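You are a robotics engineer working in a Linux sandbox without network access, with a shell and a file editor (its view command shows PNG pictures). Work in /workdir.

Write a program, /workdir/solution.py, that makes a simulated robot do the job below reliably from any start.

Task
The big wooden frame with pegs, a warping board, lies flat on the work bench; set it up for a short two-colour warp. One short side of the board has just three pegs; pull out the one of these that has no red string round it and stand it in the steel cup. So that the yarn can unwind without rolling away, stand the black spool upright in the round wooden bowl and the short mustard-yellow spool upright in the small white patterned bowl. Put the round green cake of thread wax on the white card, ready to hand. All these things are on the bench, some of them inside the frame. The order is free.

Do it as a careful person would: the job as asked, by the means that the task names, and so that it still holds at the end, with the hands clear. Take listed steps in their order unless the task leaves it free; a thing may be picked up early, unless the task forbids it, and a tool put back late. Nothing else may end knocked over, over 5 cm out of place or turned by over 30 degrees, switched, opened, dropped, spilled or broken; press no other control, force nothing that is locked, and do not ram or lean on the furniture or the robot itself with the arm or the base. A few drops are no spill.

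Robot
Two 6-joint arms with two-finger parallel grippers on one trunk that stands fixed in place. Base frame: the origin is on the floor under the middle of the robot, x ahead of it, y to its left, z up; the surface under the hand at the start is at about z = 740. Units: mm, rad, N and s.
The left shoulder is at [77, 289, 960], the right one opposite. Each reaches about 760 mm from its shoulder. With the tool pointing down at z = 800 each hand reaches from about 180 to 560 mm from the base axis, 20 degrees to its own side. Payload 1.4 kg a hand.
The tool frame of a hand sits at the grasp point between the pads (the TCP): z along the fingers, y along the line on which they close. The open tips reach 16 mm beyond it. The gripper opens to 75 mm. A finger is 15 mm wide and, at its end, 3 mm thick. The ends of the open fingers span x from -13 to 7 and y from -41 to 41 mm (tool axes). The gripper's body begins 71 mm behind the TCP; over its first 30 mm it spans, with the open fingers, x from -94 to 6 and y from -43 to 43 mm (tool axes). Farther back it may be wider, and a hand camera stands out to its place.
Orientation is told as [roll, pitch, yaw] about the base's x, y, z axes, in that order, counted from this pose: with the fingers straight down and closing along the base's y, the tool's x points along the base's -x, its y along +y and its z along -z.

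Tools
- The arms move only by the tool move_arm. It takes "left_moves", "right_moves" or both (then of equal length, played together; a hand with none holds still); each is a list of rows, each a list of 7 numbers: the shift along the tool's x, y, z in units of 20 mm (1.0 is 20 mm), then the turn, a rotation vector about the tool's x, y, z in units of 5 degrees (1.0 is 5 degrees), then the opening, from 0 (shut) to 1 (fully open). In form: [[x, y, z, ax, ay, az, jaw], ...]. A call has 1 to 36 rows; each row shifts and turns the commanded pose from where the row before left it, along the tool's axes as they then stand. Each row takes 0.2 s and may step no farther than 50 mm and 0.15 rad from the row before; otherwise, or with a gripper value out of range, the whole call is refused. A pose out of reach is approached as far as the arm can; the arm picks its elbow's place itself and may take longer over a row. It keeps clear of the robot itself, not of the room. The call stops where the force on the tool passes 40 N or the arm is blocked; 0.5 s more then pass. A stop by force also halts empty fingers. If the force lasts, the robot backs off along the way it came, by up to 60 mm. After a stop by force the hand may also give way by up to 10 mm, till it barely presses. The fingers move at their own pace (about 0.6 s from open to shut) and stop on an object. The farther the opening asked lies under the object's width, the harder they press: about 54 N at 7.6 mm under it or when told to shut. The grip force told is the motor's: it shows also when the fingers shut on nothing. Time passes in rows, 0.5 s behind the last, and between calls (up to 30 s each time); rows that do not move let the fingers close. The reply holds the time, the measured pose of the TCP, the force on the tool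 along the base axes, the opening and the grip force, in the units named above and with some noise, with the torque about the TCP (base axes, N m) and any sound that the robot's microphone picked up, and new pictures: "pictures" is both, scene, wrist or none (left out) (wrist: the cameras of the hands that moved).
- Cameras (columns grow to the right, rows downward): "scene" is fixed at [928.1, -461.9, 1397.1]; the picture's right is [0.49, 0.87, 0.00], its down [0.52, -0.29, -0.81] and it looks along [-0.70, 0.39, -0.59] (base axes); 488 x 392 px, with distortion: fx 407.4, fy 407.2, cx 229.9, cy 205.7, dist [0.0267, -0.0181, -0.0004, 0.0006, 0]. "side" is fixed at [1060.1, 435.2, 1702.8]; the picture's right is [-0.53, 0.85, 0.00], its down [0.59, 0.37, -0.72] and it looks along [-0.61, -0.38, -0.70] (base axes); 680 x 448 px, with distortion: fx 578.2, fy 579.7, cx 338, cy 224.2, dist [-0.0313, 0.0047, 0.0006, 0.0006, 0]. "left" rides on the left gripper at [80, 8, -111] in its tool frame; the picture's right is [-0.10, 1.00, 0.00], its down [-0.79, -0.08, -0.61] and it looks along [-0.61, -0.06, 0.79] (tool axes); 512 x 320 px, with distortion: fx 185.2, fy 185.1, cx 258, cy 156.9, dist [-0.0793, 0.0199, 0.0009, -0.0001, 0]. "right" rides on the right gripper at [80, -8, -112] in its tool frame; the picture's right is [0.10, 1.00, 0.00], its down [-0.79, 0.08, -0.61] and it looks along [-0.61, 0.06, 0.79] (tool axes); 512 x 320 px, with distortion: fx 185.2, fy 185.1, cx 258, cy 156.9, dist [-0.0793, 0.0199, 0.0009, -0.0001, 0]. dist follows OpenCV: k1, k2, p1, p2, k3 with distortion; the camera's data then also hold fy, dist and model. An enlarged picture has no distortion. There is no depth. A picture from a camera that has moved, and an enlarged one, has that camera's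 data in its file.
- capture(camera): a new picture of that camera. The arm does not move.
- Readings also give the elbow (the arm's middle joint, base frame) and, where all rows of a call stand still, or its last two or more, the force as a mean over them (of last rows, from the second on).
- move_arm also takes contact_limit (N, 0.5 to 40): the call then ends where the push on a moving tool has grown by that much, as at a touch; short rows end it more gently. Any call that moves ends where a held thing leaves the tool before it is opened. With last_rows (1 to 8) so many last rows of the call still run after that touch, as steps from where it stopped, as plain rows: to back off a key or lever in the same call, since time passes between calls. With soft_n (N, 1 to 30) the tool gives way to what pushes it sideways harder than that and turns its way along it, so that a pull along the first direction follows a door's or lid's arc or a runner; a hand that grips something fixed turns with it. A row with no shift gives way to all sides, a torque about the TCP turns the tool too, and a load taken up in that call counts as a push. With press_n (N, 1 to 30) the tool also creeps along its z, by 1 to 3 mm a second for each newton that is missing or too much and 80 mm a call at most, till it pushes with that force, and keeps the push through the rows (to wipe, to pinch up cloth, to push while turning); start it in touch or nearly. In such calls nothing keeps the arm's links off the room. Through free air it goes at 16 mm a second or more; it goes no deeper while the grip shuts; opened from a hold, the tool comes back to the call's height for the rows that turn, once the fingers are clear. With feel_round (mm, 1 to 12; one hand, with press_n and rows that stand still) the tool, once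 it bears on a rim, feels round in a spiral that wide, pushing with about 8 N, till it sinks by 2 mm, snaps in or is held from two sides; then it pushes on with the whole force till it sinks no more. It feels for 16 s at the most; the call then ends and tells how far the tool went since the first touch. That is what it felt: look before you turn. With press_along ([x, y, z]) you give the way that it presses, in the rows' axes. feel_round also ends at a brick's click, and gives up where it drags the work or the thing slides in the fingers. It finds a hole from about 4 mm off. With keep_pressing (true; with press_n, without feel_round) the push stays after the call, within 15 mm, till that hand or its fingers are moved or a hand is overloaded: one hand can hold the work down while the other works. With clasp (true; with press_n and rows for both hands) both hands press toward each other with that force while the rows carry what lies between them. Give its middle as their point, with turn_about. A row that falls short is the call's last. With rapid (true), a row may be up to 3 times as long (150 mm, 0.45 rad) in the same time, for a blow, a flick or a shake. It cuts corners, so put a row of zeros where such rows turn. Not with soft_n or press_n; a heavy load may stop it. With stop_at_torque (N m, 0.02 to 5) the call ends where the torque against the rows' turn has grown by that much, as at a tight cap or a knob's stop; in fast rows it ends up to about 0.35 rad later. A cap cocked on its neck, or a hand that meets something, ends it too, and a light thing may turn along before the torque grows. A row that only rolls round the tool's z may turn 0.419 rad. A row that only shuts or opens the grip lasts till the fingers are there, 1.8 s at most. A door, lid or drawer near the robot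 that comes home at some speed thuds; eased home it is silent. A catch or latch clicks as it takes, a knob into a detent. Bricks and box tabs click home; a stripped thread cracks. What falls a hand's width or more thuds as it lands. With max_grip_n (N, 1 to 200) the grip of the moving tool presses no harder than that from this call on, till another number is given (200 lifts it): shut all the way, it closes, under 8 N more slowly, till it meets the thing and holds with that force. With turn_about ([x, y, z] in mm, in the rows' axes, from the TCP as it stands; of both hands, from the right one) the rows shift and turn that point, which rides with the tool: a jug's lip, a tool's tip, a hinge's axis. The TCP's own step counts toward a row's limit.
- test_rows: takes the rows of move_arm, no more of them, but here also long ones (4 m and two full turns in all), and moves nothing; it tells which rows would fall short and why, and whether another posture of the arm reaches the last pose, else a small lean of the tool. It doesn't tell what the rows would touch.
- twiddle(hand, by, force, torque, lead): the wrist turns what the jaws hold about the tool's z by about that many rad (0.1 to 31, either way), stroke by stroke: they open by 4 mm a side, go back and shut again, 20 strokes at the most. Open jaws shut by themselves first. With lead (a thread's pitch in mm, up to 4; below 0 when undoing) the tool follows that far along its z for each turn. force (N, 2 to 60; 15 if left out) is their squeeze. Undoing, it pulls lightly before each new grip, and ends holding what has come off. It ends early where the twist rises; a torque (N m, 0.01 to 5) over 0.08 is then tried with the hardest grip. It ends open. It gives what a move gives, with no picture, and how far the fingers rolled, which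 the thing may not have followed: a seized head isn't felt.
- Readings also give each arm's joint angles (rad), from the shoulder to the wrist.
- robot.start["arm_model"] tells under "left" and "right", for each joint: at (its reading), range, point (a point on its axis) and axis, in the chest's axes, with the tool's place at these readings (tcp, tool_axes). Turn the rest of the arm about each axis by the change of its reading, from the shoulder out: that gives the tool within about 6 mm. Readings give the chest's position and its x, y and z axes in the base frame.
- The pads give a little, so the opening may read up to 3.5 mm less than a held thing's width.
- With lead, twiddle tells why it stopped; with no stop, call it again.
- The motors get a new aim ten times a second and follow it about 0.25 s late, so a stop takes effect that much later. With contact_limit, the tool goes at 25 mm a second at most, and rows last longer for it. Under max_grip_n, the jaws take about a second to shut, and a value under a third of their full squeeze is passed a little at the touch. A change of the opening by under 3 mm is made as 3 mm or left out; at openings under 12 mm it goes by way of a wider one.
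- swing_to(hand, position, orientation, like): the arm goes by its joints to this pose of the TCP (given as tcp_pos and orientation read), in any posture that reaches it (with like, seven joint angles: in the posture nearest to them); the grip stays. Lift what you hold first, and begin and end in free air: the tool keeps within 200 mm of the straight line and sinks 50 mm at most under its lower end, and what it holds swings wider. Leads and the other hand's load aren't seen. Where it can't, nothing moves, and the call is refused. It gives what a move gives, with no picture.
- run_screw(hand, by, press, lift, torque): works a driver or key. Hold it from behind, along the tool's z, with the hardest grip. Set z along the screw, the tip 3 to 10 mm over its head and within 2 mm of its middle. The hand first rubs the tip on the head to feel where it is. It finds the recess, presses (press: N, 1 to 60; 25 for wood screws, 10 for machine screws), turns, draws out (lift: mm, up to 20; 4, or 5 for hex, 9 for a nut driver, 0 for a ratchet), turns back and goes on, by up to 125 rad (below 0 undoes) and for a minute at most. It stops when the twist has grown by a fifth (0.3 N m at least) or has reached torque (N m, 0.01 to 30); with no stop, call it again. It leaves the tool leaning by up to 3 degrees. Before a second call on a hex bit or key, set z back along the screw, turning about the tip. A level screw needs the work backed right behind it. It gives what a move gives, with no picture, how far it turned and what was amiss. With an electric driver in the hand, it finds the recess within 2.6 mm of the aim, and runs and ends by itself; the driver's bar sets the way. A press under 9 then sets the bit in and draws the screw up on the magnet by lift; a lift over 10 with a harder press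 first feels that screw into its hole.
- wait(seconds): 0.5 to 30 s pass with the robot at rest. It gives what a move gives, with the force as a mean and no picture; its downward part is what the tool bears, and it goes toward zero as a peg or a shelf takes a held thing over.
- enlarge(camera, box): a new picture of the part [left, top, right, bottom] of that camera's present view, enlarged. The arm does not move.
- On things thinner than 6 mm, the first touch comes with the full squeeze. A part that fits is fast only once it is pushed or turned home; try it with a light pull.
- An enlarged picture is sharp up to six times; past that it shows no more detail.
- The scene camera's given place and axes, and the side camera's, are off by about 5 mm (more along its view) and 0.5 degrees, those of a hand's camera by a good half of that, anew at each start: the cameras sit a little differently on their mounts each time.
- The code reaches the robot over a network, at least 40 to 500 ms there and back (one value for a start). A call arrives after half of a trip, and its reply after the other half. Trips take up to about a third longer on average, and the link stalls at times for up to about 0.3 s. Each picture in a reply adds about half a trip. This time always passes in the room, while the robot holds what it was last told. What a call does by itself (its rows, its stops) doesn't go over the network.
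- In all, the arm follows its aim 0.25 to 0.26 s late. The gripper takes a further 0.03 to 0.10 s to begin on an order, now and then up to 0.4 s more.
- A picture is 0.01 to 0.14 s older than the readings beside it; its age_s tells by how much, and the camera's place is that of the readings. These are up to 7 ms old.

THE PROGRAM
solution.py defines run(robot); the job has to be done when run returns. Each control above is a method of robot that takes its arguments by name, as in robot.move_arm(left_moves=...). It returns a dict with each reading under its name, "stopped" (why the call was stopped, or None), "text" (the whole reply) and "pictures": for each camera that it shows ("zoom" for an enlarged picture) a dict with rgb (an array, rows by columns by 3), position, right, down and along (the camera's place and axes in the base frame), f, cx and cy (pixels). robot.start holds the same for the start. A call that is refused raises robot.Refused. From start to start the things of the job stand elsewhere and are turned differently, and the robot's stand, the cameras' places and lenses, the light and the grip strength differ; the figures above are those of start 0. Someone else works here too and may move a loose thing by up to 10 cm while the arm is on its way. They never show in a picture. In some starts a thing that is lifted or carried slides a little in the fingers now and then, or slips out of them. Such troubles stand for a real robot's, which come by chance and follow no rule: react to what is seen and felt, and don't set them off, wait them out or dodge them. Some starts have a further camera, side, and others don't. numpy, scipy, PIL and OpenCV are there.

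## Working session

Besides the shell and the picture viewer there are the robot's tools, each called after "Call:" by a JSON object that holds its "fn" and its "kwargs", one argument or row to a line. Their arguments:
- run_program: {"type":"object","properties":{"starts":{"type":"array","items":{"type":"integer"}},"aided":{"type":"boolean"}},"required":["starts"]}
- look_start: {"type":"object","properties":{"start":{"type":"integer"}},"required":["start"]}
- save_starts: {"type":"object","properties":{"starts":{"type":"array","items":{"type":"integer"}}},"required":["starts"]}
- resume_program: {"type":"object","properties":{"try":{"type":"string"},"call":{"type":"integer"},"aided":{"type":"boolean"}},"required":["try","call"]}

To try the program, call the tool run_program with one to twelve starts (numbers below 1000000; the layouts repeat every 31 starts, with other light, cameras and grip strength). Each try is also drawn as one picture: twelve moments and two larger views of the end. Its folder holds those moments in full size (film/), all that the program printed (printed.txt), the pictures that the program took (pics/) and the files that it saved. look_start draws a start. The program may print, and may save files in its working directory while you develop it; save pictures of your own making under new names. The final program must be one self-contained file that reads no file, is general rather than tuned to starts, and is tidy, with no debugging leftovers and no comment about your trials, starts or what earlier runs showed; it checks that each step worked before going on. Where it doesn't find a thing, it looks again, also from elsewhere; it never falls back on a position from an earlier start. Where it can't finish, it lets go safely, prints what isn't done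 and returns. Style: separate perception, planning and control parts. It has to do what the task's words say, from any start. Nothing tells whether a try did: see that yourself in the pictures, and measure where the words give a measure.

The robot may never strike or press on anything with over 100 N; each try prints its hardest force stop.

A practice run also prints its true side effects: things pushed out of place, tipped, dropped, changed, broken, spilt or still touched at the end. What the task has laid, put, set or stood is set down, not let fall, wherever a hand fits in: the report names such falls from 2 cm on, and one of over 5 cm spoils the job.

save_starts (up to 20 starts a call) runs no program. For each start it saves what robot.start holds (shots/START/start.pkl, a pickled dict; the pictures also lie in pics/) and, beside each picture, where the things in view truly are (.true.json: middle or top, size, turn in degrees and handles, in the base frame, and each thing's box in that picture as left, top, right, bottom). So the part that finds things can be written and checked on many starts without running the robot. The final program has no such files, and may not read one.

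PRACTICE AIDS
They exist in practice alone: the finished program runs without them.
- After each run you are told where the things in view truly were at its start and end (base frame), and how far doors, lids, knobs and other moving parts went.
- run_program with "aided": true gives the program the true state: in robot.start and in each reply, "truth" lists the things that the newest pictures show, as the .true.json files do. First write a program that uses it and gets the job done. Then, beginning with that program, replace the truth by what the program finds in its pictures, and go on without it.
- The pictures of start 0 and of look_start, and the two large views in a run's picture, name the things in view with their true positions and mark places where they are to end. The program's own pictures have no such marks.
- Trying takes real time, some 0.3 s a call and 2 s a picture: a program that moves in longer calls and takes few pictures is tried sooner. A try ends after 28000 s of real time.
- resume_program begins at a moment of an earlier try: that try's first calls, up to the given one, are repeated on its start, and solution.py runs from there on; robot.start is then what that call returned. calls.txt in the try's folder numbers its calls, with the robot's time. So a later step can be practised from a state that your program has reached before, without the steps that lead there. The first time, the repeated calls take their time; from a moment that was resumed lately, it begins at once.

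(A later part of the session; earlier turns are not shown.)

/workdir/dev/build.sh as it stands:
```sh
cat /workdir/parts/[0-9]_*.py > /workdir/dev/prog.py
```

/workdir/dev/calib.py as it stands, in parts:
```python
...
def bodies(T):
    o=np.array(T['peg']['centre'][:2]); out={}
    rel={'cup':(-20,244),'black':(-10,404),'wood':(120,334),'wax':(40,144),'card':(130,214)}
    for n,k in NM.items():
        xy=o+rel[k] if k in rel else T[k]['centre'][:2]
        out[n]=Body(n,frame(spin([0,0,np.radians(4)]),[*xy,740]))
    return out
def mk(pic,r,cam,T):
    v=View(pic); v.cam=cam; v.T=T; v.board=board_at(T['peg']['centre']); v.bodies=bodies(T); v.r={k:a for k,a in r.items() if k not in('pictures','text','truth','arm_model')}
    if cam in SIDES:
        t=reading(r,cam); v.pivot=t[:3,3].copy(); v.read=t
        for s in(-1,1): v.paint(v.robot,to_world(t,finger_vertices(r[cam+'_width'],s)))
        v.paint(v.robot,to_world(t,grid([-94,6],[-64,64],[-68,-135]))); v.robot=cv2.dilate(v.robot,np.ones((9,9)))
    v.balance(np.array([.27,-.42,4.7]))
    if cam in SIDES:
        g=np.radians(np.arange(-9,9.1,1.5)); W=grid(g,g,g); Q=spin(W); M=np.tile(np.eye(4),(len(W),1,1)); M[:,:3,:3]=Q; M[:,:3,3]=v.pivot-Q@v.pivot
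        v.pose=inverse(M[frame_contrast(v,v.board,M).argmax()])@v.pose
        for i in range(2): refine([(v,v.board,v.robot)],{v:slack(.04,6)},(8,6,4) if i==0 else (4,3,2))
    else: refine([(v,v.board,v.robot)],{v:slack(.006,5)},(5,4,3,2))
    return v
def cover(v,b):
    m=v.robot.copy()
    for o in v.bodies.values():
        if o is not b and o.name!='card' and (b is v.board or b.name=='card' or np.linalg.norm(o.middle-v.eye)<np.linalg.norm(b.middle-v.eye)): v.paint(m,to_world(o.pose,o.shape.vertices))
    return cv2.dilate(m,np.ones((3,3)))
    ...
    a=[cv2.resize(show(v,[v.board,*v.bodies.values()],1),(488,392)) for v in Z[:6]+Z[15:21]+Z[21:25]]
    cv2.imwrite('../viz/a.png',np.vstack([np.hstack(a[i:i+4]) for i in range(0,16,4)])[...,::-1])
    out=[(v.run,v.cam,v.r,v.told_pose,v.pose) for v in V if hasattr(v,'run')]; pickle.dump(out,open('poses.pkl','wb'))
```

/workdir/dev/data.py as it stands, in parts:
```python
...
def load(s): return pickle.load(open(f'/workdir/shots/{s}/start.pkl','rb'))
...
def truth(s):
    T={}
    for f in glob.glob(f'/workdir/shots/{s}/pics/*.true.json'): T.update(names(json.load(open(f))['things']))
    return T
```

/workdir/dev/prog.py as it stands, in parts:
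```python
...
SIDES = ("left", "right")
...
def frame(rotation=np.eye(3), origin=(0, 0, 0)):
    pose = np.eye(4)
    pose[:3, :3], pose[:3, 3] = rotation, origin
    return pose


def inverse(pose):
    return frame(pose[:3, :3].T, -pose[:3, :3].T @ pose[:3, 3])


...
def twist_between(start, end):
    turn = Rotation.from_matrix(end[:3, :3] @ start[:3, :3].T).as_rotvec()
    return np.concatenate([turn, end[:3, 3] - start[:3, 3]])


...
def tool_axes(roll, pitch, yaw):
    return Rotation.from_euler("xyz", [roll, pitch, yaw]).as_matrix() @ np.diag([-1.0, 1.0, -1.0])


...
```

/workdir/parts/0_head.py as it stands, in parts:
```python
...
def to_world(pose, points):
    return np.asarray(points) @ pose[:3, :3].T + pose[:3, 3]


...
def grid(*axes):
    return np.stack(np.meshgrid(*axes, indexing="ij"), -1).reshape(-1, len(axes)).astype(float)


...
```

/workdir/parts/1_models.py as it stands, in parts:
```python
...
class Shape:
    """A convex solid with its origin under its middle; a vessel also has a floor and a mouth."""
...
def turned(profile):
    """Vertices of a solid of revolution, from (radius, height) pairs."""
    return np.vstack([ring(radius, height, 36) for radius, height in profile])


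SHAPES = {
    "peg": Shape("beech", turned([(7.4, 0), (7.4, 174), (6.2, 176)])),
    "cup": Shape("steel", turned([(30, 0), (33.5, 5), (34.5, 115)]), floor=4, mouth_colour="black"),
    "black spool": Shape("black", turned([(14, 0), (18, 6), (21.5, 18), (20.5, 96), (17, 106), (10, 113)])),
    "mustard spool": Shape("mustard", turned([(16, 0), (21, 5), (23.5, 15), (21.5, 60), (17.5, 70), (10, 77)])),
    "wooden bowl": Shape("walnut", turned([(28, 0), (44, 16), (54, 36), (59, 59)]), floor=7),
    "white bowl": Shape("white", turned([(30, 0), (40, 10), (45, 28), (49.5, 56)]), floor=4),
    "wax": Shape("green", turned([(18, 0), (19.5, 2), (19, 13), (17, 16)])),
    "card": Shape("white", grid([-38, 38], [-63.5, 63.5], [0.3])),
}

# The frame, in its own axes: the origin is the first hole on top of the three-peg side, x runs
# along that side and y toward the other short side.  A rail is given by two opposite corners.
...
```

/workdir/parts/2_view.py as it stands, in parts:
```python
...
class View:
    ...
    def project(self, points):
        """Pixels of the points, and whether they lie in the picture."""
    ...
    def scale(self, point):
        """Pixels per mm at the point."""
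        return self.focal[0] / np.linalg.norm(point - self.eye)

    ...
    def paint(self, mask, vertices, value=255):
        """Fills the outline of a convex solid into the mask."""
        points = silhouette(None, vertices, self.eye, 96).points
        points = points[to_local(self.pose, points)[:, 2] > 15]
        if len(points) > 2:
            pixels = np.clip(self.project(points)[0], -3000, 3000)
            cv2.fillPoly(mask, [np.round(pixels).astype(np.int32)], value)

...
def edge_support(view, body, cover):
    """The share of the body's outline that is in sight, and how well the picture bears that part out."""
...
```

View /workdir/start0/pics/000_side.png

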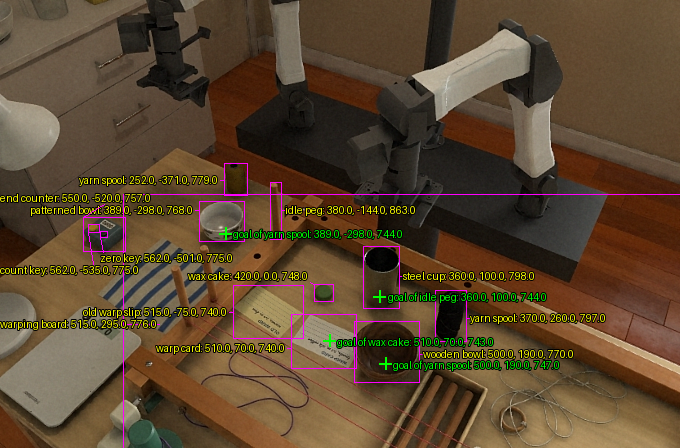

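View /workdir/start0/pics/000_scene.png

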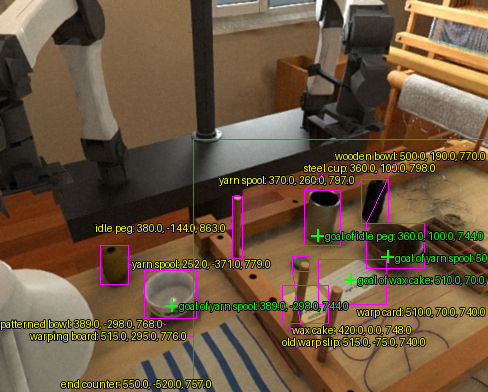

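```bash
cd /workdir/dev; cat > armfit.py <<'E'
import pickle,numpy as np,kin
from prog import *
np.set_printoptions(precision=2,suppress=True,linewidth=200)
D=pickle.load(open('poses.pkl','rb'))
for run,s in(('003_start0',0),('004_start24',24)):
  for side in SIDES:
    a=kin.Arm(kin.load(s),side); rows=[]
    print(run,side)
    for r_,cam,r,told,pose in D:
        if r_!=run or cam!=side: continue
        read=frame(tool_axes(*r[side+'_orientation']),r[side+'_tcp_pos']); true=pose@inverse(told)@read
        q=np.array(r[side+'_joint angles'])[a.k]; p,R,P,A=a.fk(q)
        tw=twist_between(read,true)
        J=np.vstack([A.T,np.cross(A,p-P).T])
        dq=np.linalg.solve(J,tw)
        print(read[:3,3].round(0),q,'tool rot',np.degrees(read[:3,:3].T@tw[:3]),'shift',tw[3:],'dq',np.degrees(dq), (p-read[:3,3]).round(1))
E
python armfit.py
```

```text
003_start0 left
[330. 199. 979.] [0.31 0.23 1.58 1.34 1.57 0.31] tool rot [ 1.83  3.57 -2.43] shift [-2.07  0.84  3.07] dq [-1.76  2.04 -2.56  3.38 -2.81  0.66] [ 0.2 -0.2 -0.5]
[397. 198. 981.] [0.26 0.48 1.23 1.43 1.57 0.26] tool rot [ 2.05  3.52 -2.12] shift [-0.38  0.25  4.28] dq [-1.47  2.96 -4.78  4.7  -2.9   0.65] [0.4 0.4 0.1]
[401. 196. 936.] [0.26 0.48 1.39 1.25 1.57 0.26] tool rot [ 1.94  3.86 -2.06] shift [-0.45  1.2   5.18] dq [-1.58  2.91 -4.88  5.2  -2.89  0.48] [ 0.1 -0.5  0.2]
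[401. 200. 928.] [0.29 0.19 1.82 0.81 1.66 0.27] tool rot [ 1.5   4.53 -1.83] shift [-3.08  3.07 -0.97] dq [-1.92  2.51 -3.4   4.69 -3.29  0.37] [-0.  -0.5 -0.1]
[479. 189. 933.] [0.26 0.47 1.43 0.88 1.57 0.  ] tool rot [ 2.37  3.45 -2.06] shift [-4.36  3.82  0.19] dq [-1.52  2.1  -3.73  5.08 -2.91  0.64] [ 0.4 -0.1  0.4]
[480. 190. 927.] [ 0.26  0.21  1.91  0.34  1.57 -0.  ] tool rot [ 2.39  4.03 -1.71] shift [-4.28  3.6  -6.89] dq [-1.67  2.   -2.79  4.84 -3.43  0.4 ] [ 0.1 -0.1 -0.2]
[480.  60. 903.] [0.52 0.46 1.64 0.41 1.57 0.  ] tool rot [ 1.96  3.69 -2.11] shift [-2.46 11.75 -5.87] dq [-2.22  1.27 -2.08  4.5  -3.27  0.3 ] [-0.2 -0.  -0.4]
[422.   1. 885.] [0.68 0.83 1.01 1.13 1.65 0.5 ] tool rot [ 0.15  4.62 -2.15] shift [ 1.29 11.96  2.06] dq [-2.22  2.95 -5.65  6.53 -2.7   0.27] [ 0.  -0.  -0.4]
[420.  18. 973.] [0.67 0.61 1.06 1.15 1.62 0.14] tool rot [ 1.41  4.54 -1.96] shift [-2.39  9.15 -1.64] dq [-1.7   3.07 -5.19  6.35 -2.57  0.55] [ 0.1 -0.2 -0.6]
[299. 261. 930.] [ 0.16 -0.25  2.23  0.81  1.56 -0.02] tool rot [ 2.63  3.13 -2.16] shift [-2.79 -2.43 -3.03] dq [-1.58  2.62 -1.73  2.29 -3.1   0.66] [ 0.2 -0.4 -0.2]
[298. 260. 979.] [0.09 0.03 1.8  1.31 1.57 0.43] tool rot [ 1.54  4.25 -2.18] shift [ 0.42 -3.06  5.26] dq [-1.58  2.94 -3.49  3.78 -3.17  0.61] [ 0.1  0.1 -0. ]
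[252. 329. 979.] [-0.12 -0.13  1.95  1.32  1.57 -0.12] tool rot [ 3.68  2.56 -2.16] shift [ 0.9  -7.76  1.49] dq [-0.85  2.78 -2.3   2.51 -3.34  1.31] [ 0.1 -0.1 -0.2]
003_start0 right
[ 281. -371.  952.] [-0.26  0.02  1.92  1.21  1.57 -0.27] tool rot [ 0.11 -3.33 -3.86] shift [-3.75 -3.21 -0.12] dq [-0.71 -3.79  3.3  -2.76 -0.76 -4.57] [ 0.1 -0.1 -0. ]
[ 252. -370.  882.] [-0.35 -0.01  2.23  0.92  1.57 -0.01] tool rot [-0.71 -3.54 -4.11] shift [-4.42 -1.33  0.69] dq [-0.4  -4.37  3.48 -2.65 -0.74 -4.51] [-0.1 -0.5  0. ]
[ 368. -298.  882.] [0.   0.36 1.79 0.99 1.57 0.01] tool rot [-0.59 -3.51 -3.69] shift [-2.83 -1.    0.68] dq [ 0.03 -3.84  4.55 -4.23 -0.56 -3.65] [ 0.2 -0.6  0. ]
[ 370. -298.  879.] [0.01 0.08 2.15 0.57 1.57 0.01] tool rot [-0.31 -3.24 -3.72] shift [-4.83 -1.58  4.49] dq [ 0.09 -4.1   3.91 -3.06 -0.25 -3.63] [ 0.4 -0.5  0.3]
[ 300. -252.  996.] [ 0.19 -0.25  1.97  1.08  1.52 -0.15] tool rot [ 0.35 -3.42 -3.81] shift [-2.08 -0.89  3.32] dq [ 0.46 -3.74  2.53 -2.26  0.   -3.2 ] [-0.1 -0.1 -0. ]
[ 330. -168. 1002.] [ 0.45 -0.43  2.23  0.56  1.58  0.01] tool rot [-0.08 -3.16 -3.96] shift [-5.8   1.01  4.94] dq [ 1.69 -3.77  2.74 -2.13  1.14 -2.77] [-0.  -0.5  0.3]
[ 331. -169.  954.] [ 0.45 -0.42  2.42  0.35  1.58  0.01] tool rot [-0.33 -3.22 -4.06] shift [-5.52  1.71  4.14] dq [ 1.68 -3.83  3.03 -2.42  0.9  -2.9 ] [-0.2 -0.7 -0.4]
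[ 329. -170. 1028.] [ 0.45 -0.43  2.13  0.66  1.58  0.01] tool rot [-0.04 -3.53 -3.98] shift [-5.69  1.79  6.57] dq [ 1.93 -3.84  2.6  -2.28  1.36 -2.63] [ 0.  -0.2 -0.1]
[ 359.   97. 1029.] [0.94 0.27 1.52 0.49 1.64 0.05] tool rot [ 0.35 -2.72 -4.32] shift [-7.07  2.46  3.45] dq [ 1.72 -2.45  4.01 -4.19  1.79 -3.37] [ 0.3 -0.6  0.2]
[361. 101. 957.] [0.94 0.32 1.77 0.18 1.63 0.05] tool rot [ 0.15 -2.48 -4.39] shift [-6.59  2.34  3.55] dq [ 1.57 -1.84  3.22 -3.8   1.49 -3.54] [ 0.6 -0.6 -0.9]
[ 362.  101. 1020.] [0.94 0.29 1.53 0.46 1.63 0.05] tool rot [ 0.4  -2.64 -4.33] shift [-7.58  2.96  3.75] dq [ 1.82 -2.34  3.79 -4.    1.9  -3.3 ] [ 0.1 -0.4  0.4]
[ 301. -250. 1028.] [ 0.2  -0.23  1.83  1.19  1.52 -0.14] tool rot [ 0.47 -3.15 -4.09] shift [-1.98  0.05  3.44] dq [ 0.85 -3.32  2.23 -2.15  0.29 -3.14] [ 0.2 -0.3  0.1]
[ 301. -250. 1028.] [ 0.19 -0.23  1.83  1.2   1.52 -0.14] tool rot [ 0.19 -3.32 -4.23] shift [-3.01  0.78  2.82] dq [ 0.89 -3.64  2.63 -2.35  0.01 -3.23] [ 0.  -0.2  0.1]
[ 300. -250. 1028.] [ 0.2  -0.23  1.83  1.2   1.52 -0.14] tool rot [ 0.16 -3.35 -4.14] shift [-3.    0.24  2.77] dq [ 0.72 -3.69  2.68 -2.36 -0.08 -3.29] [ 0.3 -0.2  0.3]
[ 300. -250. 1028.] [ 0.19 -0.23  1.83  1.2   1.52 -0.14] tool rot [ 0.18 -3.26 -4.19] shift [-3.06  0.73  2.86] dq [ 0.87 -3.6   2.58 -2.28 -0.   -3.19] [ 0.3 -0.2  0.4]
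[ 299. -250. 1028.] [ 0.19 -0.23  1.83  1.2   1.52 -0.14] tool rot [ 0.16 -3.19 -4.24] shift [-2.62  0.79  3.16] dq [ 0.87 -3.43  2.35 -2.15 -0.01 -3.24] [-0.  -0.5 -0.2]
004_start24 left
[302. 297. 978.] [0.01 0.06 1.77 1.31 1.58 0.01] tool rot [ 1.41 -1.58 -1.69] shift [-4.66  0.47  1.94] dq [-1.15 -2.49  1.9  -1.02 -1.39  0.53] [ 0.   0.3 -0.1]
[448. 258. 956.] [0.12 0.14 1.81 0.67 1.62 0.1 ] tool rot [ 1.45 -1.14 -1.72] shift [-8.85  1.76  3.16] dq [-0.96 -3.14  3.31 -1.5  -1.81  0.82] [ 0.2 -0.   0.5]
[430. 260. 878.] [0.13 0.07 2.29 0.09 1.65 0.1 ] tool rot [ 1.47 -1.08 -1.4 ] shift [-7.51  2.06  2.24] dq [-1.13 -2.61  2.89 -1.59 -2.07  0.41] [-0.6 -0.5 -0.4]
[447. 260. 951.] [0.12 0.14 1.83 0.64 1.64 0.1 ] tool rot [ 1.44 -1.16 -1.51] shift [-8.66  0.66  3.26] dq [-0.76 -3.09  3.21 -1.47 -1.7   0.77] [ 0.3 -0.3  0.2]
004_start24 right
[ 356. -451.  952.] [-0.42  0.39  1.47  1.29  1.57 -0.42] tool rot [ 0.62 -0.56  1.4 ] shift [-0.94 -0.45 -2.62] dq [-0.12 -0.77  1.58 -1.57  0.34  1.27] [ 0.2 -0.3 -0.1]
[ 343. -471.  837.] [-0.52  0.5   1.78  0.85  1.57 -0.18] tool rot [ 0.06 -0.53  1.39] shift [-0.71  1.87 -3.56] dq [ 0.02 -0.39  1.41 -1.56 -0.03  1.41] [-0.3  0.4  0.3]
[ 343. -471.  837.] [-0.52  0.5   1.78  0.85  1.57 -0.18] tool rot [ 0.08 -0.58  1.38] shift [-0.7   2.06 -3.75] dq [ 0.05 -0.43  1.52 -1.67 -0.02  1.43] [-0.3 -0.1  0.5]
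[ 342. -471.  837.] [-0.52  0.5   1.78  0.85  1.57 -0.18] tool rot [ 0.08 -0.57  1.38] shift [-0.72  2.02 -3.74] dq [ 0.05 -0.42  1.51 -1.66 -0.02  1.42] [-0.2 -0.   0.5]
[ 338. -468.  924.] [-0.52  0.4   1.57  1.18  1.58 -0.17] tool rot [ 0.17 -0.68  1.38] shift [-0.45  0.22 -4.28] dq [-0.14 -0.59  1.68 -1.8   0.05  1.23] [ 0.2 -0.1  0. ]
[ 326. -327.  978.] [-0.09  0.16  1.66  1.33  1.57 -0.09] tool rot [ 0.56 -1.03  1.21] shift [ 1.12 -2.08 -3.69] dq [-0.28 -0.67  1.43 -1.83  0.47  0.92] [-0.3 -0.1  0.2]
[ 331. -331.  980.] [ 0.03  0.06  1.77  1.32  1.57 -1.18] tool rot [-3.47 -1.64  0.37] shift [ 12.08 -16.61   3.45] dq [-5.07  4.9  -6.24  3.95 -2.83 -4.71] [-0.1  0.2 -0.1]
[ 332. -330.  980.] [ 0.03 -0.16  1.99  1.05  2.02  1.02] tool rot [ 5.79  6.9  -4.12] shift [-6.94 -1.48  6.46] dq [-2.17  6.7  -8.94 10.72 -3.41 -2.33] [0.1 0.  0.1]
[ 329. -330.  980.] [-0.09  0.15  1.66  1.32  1.58 -0.09] tool rot [ 0.77 -1.05  1.19] shift [ 0.61 -1.61 -3.05] dq [-0.09 -0.84  1.49 -1.77  0.67  1.1 ] [ 0.2 -0.1  0.5]
[ 322. -341.  901.] [-0.18 -0.29  2.43  0.49  1.48 -0.15] tool rot [ 0.43 -0.78  1.45] shift [-0.47 -0.93 -2.66] dq [-0.33 -0.55  1.28 -1.55  0.15  1.24] [ 0.2 -0.1  0.5]
[ 308. -342.  843.] [-0.24 -0.37  2.84 -0.06  1.41 -0.18] tool rot [ 0.3  -0.72  1.68] shift [ 0.01 -0.37 -0.87] dq [-0.4  -0.14  0.79 -1.38 -0.09  1.5 ] [ 0.1 -0.2  0.3]
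[ 308. -342.  844.] [-0.24 -0.37  2.84 -0.06  1.41 -0.18] tool rot [ 0.37 -0.75  1.58] shift [ 0.06 -0.3  -0.64] dq [-0.29 -0.23  0.8  -1.35  0.03  1.49] [ 0.  -0.1  0. ]
[ 359. -339.  950.] [-0.14  0.01  1.93  0.91  1.52 -0.13] tool rot [ 0.29 -0.85  1.42] shift [ 0.83 -2.48 -2.82] dq [-0.57 -0.43  1.18 -1.61  0.01  0.91] [ 0.1 -0.3  0.1]
```

```bash
cd /workdir/dev; python - <<'E'
import re
p='/workdir/parts/1_models.py'; s=open(p).read()
a=s.index('SHAPES = {'); b=s.index('# The frame, in its own axes')
s=s[:a]+'''SHAPES = {
    "peg": Shape("beech", turned([(7.4, 0), (7.4, 174), (6.2, 176)])),
    "cup": Shape("steel", turned([(30, 0), (32.3, 5), (35, 115)]), floor=4, mouth_colour="black"),
    "black spool": Shape("black", turned([(15.5, 0), (20.3, 6), (22.2, 18), (22.2, 96), (20.4, 106), (13, 113)])),
    "mustard spool": Shape("mustard", turned([(18, 0), (22.8, 5), (24.4, 15), (23.3, 60), (21.6, 70), (11, 77)])),
    "wooden bowl": Shape("walnut", turned([(29, 0), (45.6, 16), (54.8, 36), (59.6, 59)]), floor=7),
    "white bowl": Shape("white", turned([(24, 0), (37.5, 10), (45, 28), (50, 56)]), floor=4),
    "wax": Shape("green", turned([(16, 0), (18.6, 2), (18.5, 13), (14.5, 16)])),
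    "card": Shape("white", grid([-38, 38], [-63.5, 63.5], [0.3])),
}

'''+s[b:]
open(p,'w').write(s)
E
sh build.sh; cat > colstat.py <<'E'
from calib import *
V=[]
for s in range(31):
    d=load(s); T=truth(s)
    for cam in('scene','side','left','right'): v=mk(d['pictures'][cam],d,cam,T); v.s=s; V.append(v)
tiles=[];S={}
for v in V:
    for n,b in v.bodies.items():
        c=cover(v,b); sh,sup=edge_support(v,b,c)
        if sh<.8: continue
        m=np.zeros_like(c); v.paint(m,to_world(b.pose,b.shape.vertices)); m=cv2.erode(m,np.ones((4,4)))&~c
        t=v.tint[m>0]-v.bench_tint
        if len(t)>20: S.setdefault(n,[]).append(t[np.random.randint(len(t),size=200)])
        if n=='wooden bowl' and v.s%2==0:
            u,_=v.project(b.middle); r=int(v.scale(b.middle)*110)
            im=cv2.getRectSubPix(np.clip(v.rgb,0,255).astype(np.uint8),(2*r,2*r),tuple(map(float,u))); tiles.append(cv2.resize(im,(150,150),interpolation=cv2.INTER_CUBIC))
for n,a in S.items():
    A=np.vstack(a); M=np.array([np.median(x,0) for x in a]); print(n,len(a),'pix',*np.percentile(A,[10,50,90],axis=0),'views',*np.percentile(M,[3,50,97],axis=0)); 
tiles=tiles[:48]; tiles+= [tiles[0]*0]*(48-len(tiles))
cv2.imwrite('../viz/a.png',np.vstack([np.hstack(tiles[i:i+8]) for i in range(0,48,8)])[...,::-1])
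E
python colstat.py
```

```text
cup 104 pix [-0.25 -0.1  -2.27] [-0.05  0.04 -0.7 ] [ 0.02  0.31 -0.4 ] views [-0.18 -0.07 -1.36] [-0.05  0.03 -0.69] [-0.01  0.22 -0.57]
black spool 72 pix [-0.25  0.17 -2.59] [-0.15  0.34 -2.13] [-0.    0.44 -1.31] views [-0.23  0.25 -2.5 ] [-0.14  0.33 -2.21] [-0.02  0.44 -1.49]
mustard spool 105 pix [ 0.04 -0.88 -1.13] [ 0.11 -0.67 -0.7 ] [ 0.19 -0.18 -0.31] views [ 0.03 -0.79 -0.92] [ 0.11 -0.69 -0.73] [ 0.15 -0.45 -0.39]
wooden bowl 80 pix [ 0.07 -0.28 -1.36] [ 0.17 -0.07 -0.99] [ 0.27  0.13 -0.58] views [ 0.12 -0.14 -1.19] [ 0.18 -0.08 -1.  ] [ 0.22  0.01 -0.8 ]
white bowl 93 pix [-0.22  0.24 -0.22] [-0.17  0.31  0.15] [-0.11  0.36  0.41] views [-0.21  0.27  0.04] [-0.17  0.31  0.14] [-0.14  0.37  0.33]
wax 96 pix [-0.47 -0.33 -0.66] [-0.43 -0.2  -0.18] [-0.27 -0.1  -0.05] views [-0.45 -0.25 -0.24] [-0.43 -0.2  -0.16] [-0.38 -0.08 -0.04]
card 68 pix [-0.2   0.21  0.12] [-0.18  0.29  0.46] [-0.09  0.32  0.55] views [-0.21  0.26  0.35] [-0.18  0.29  0.47] [-0.14  0.33  0.58]
```

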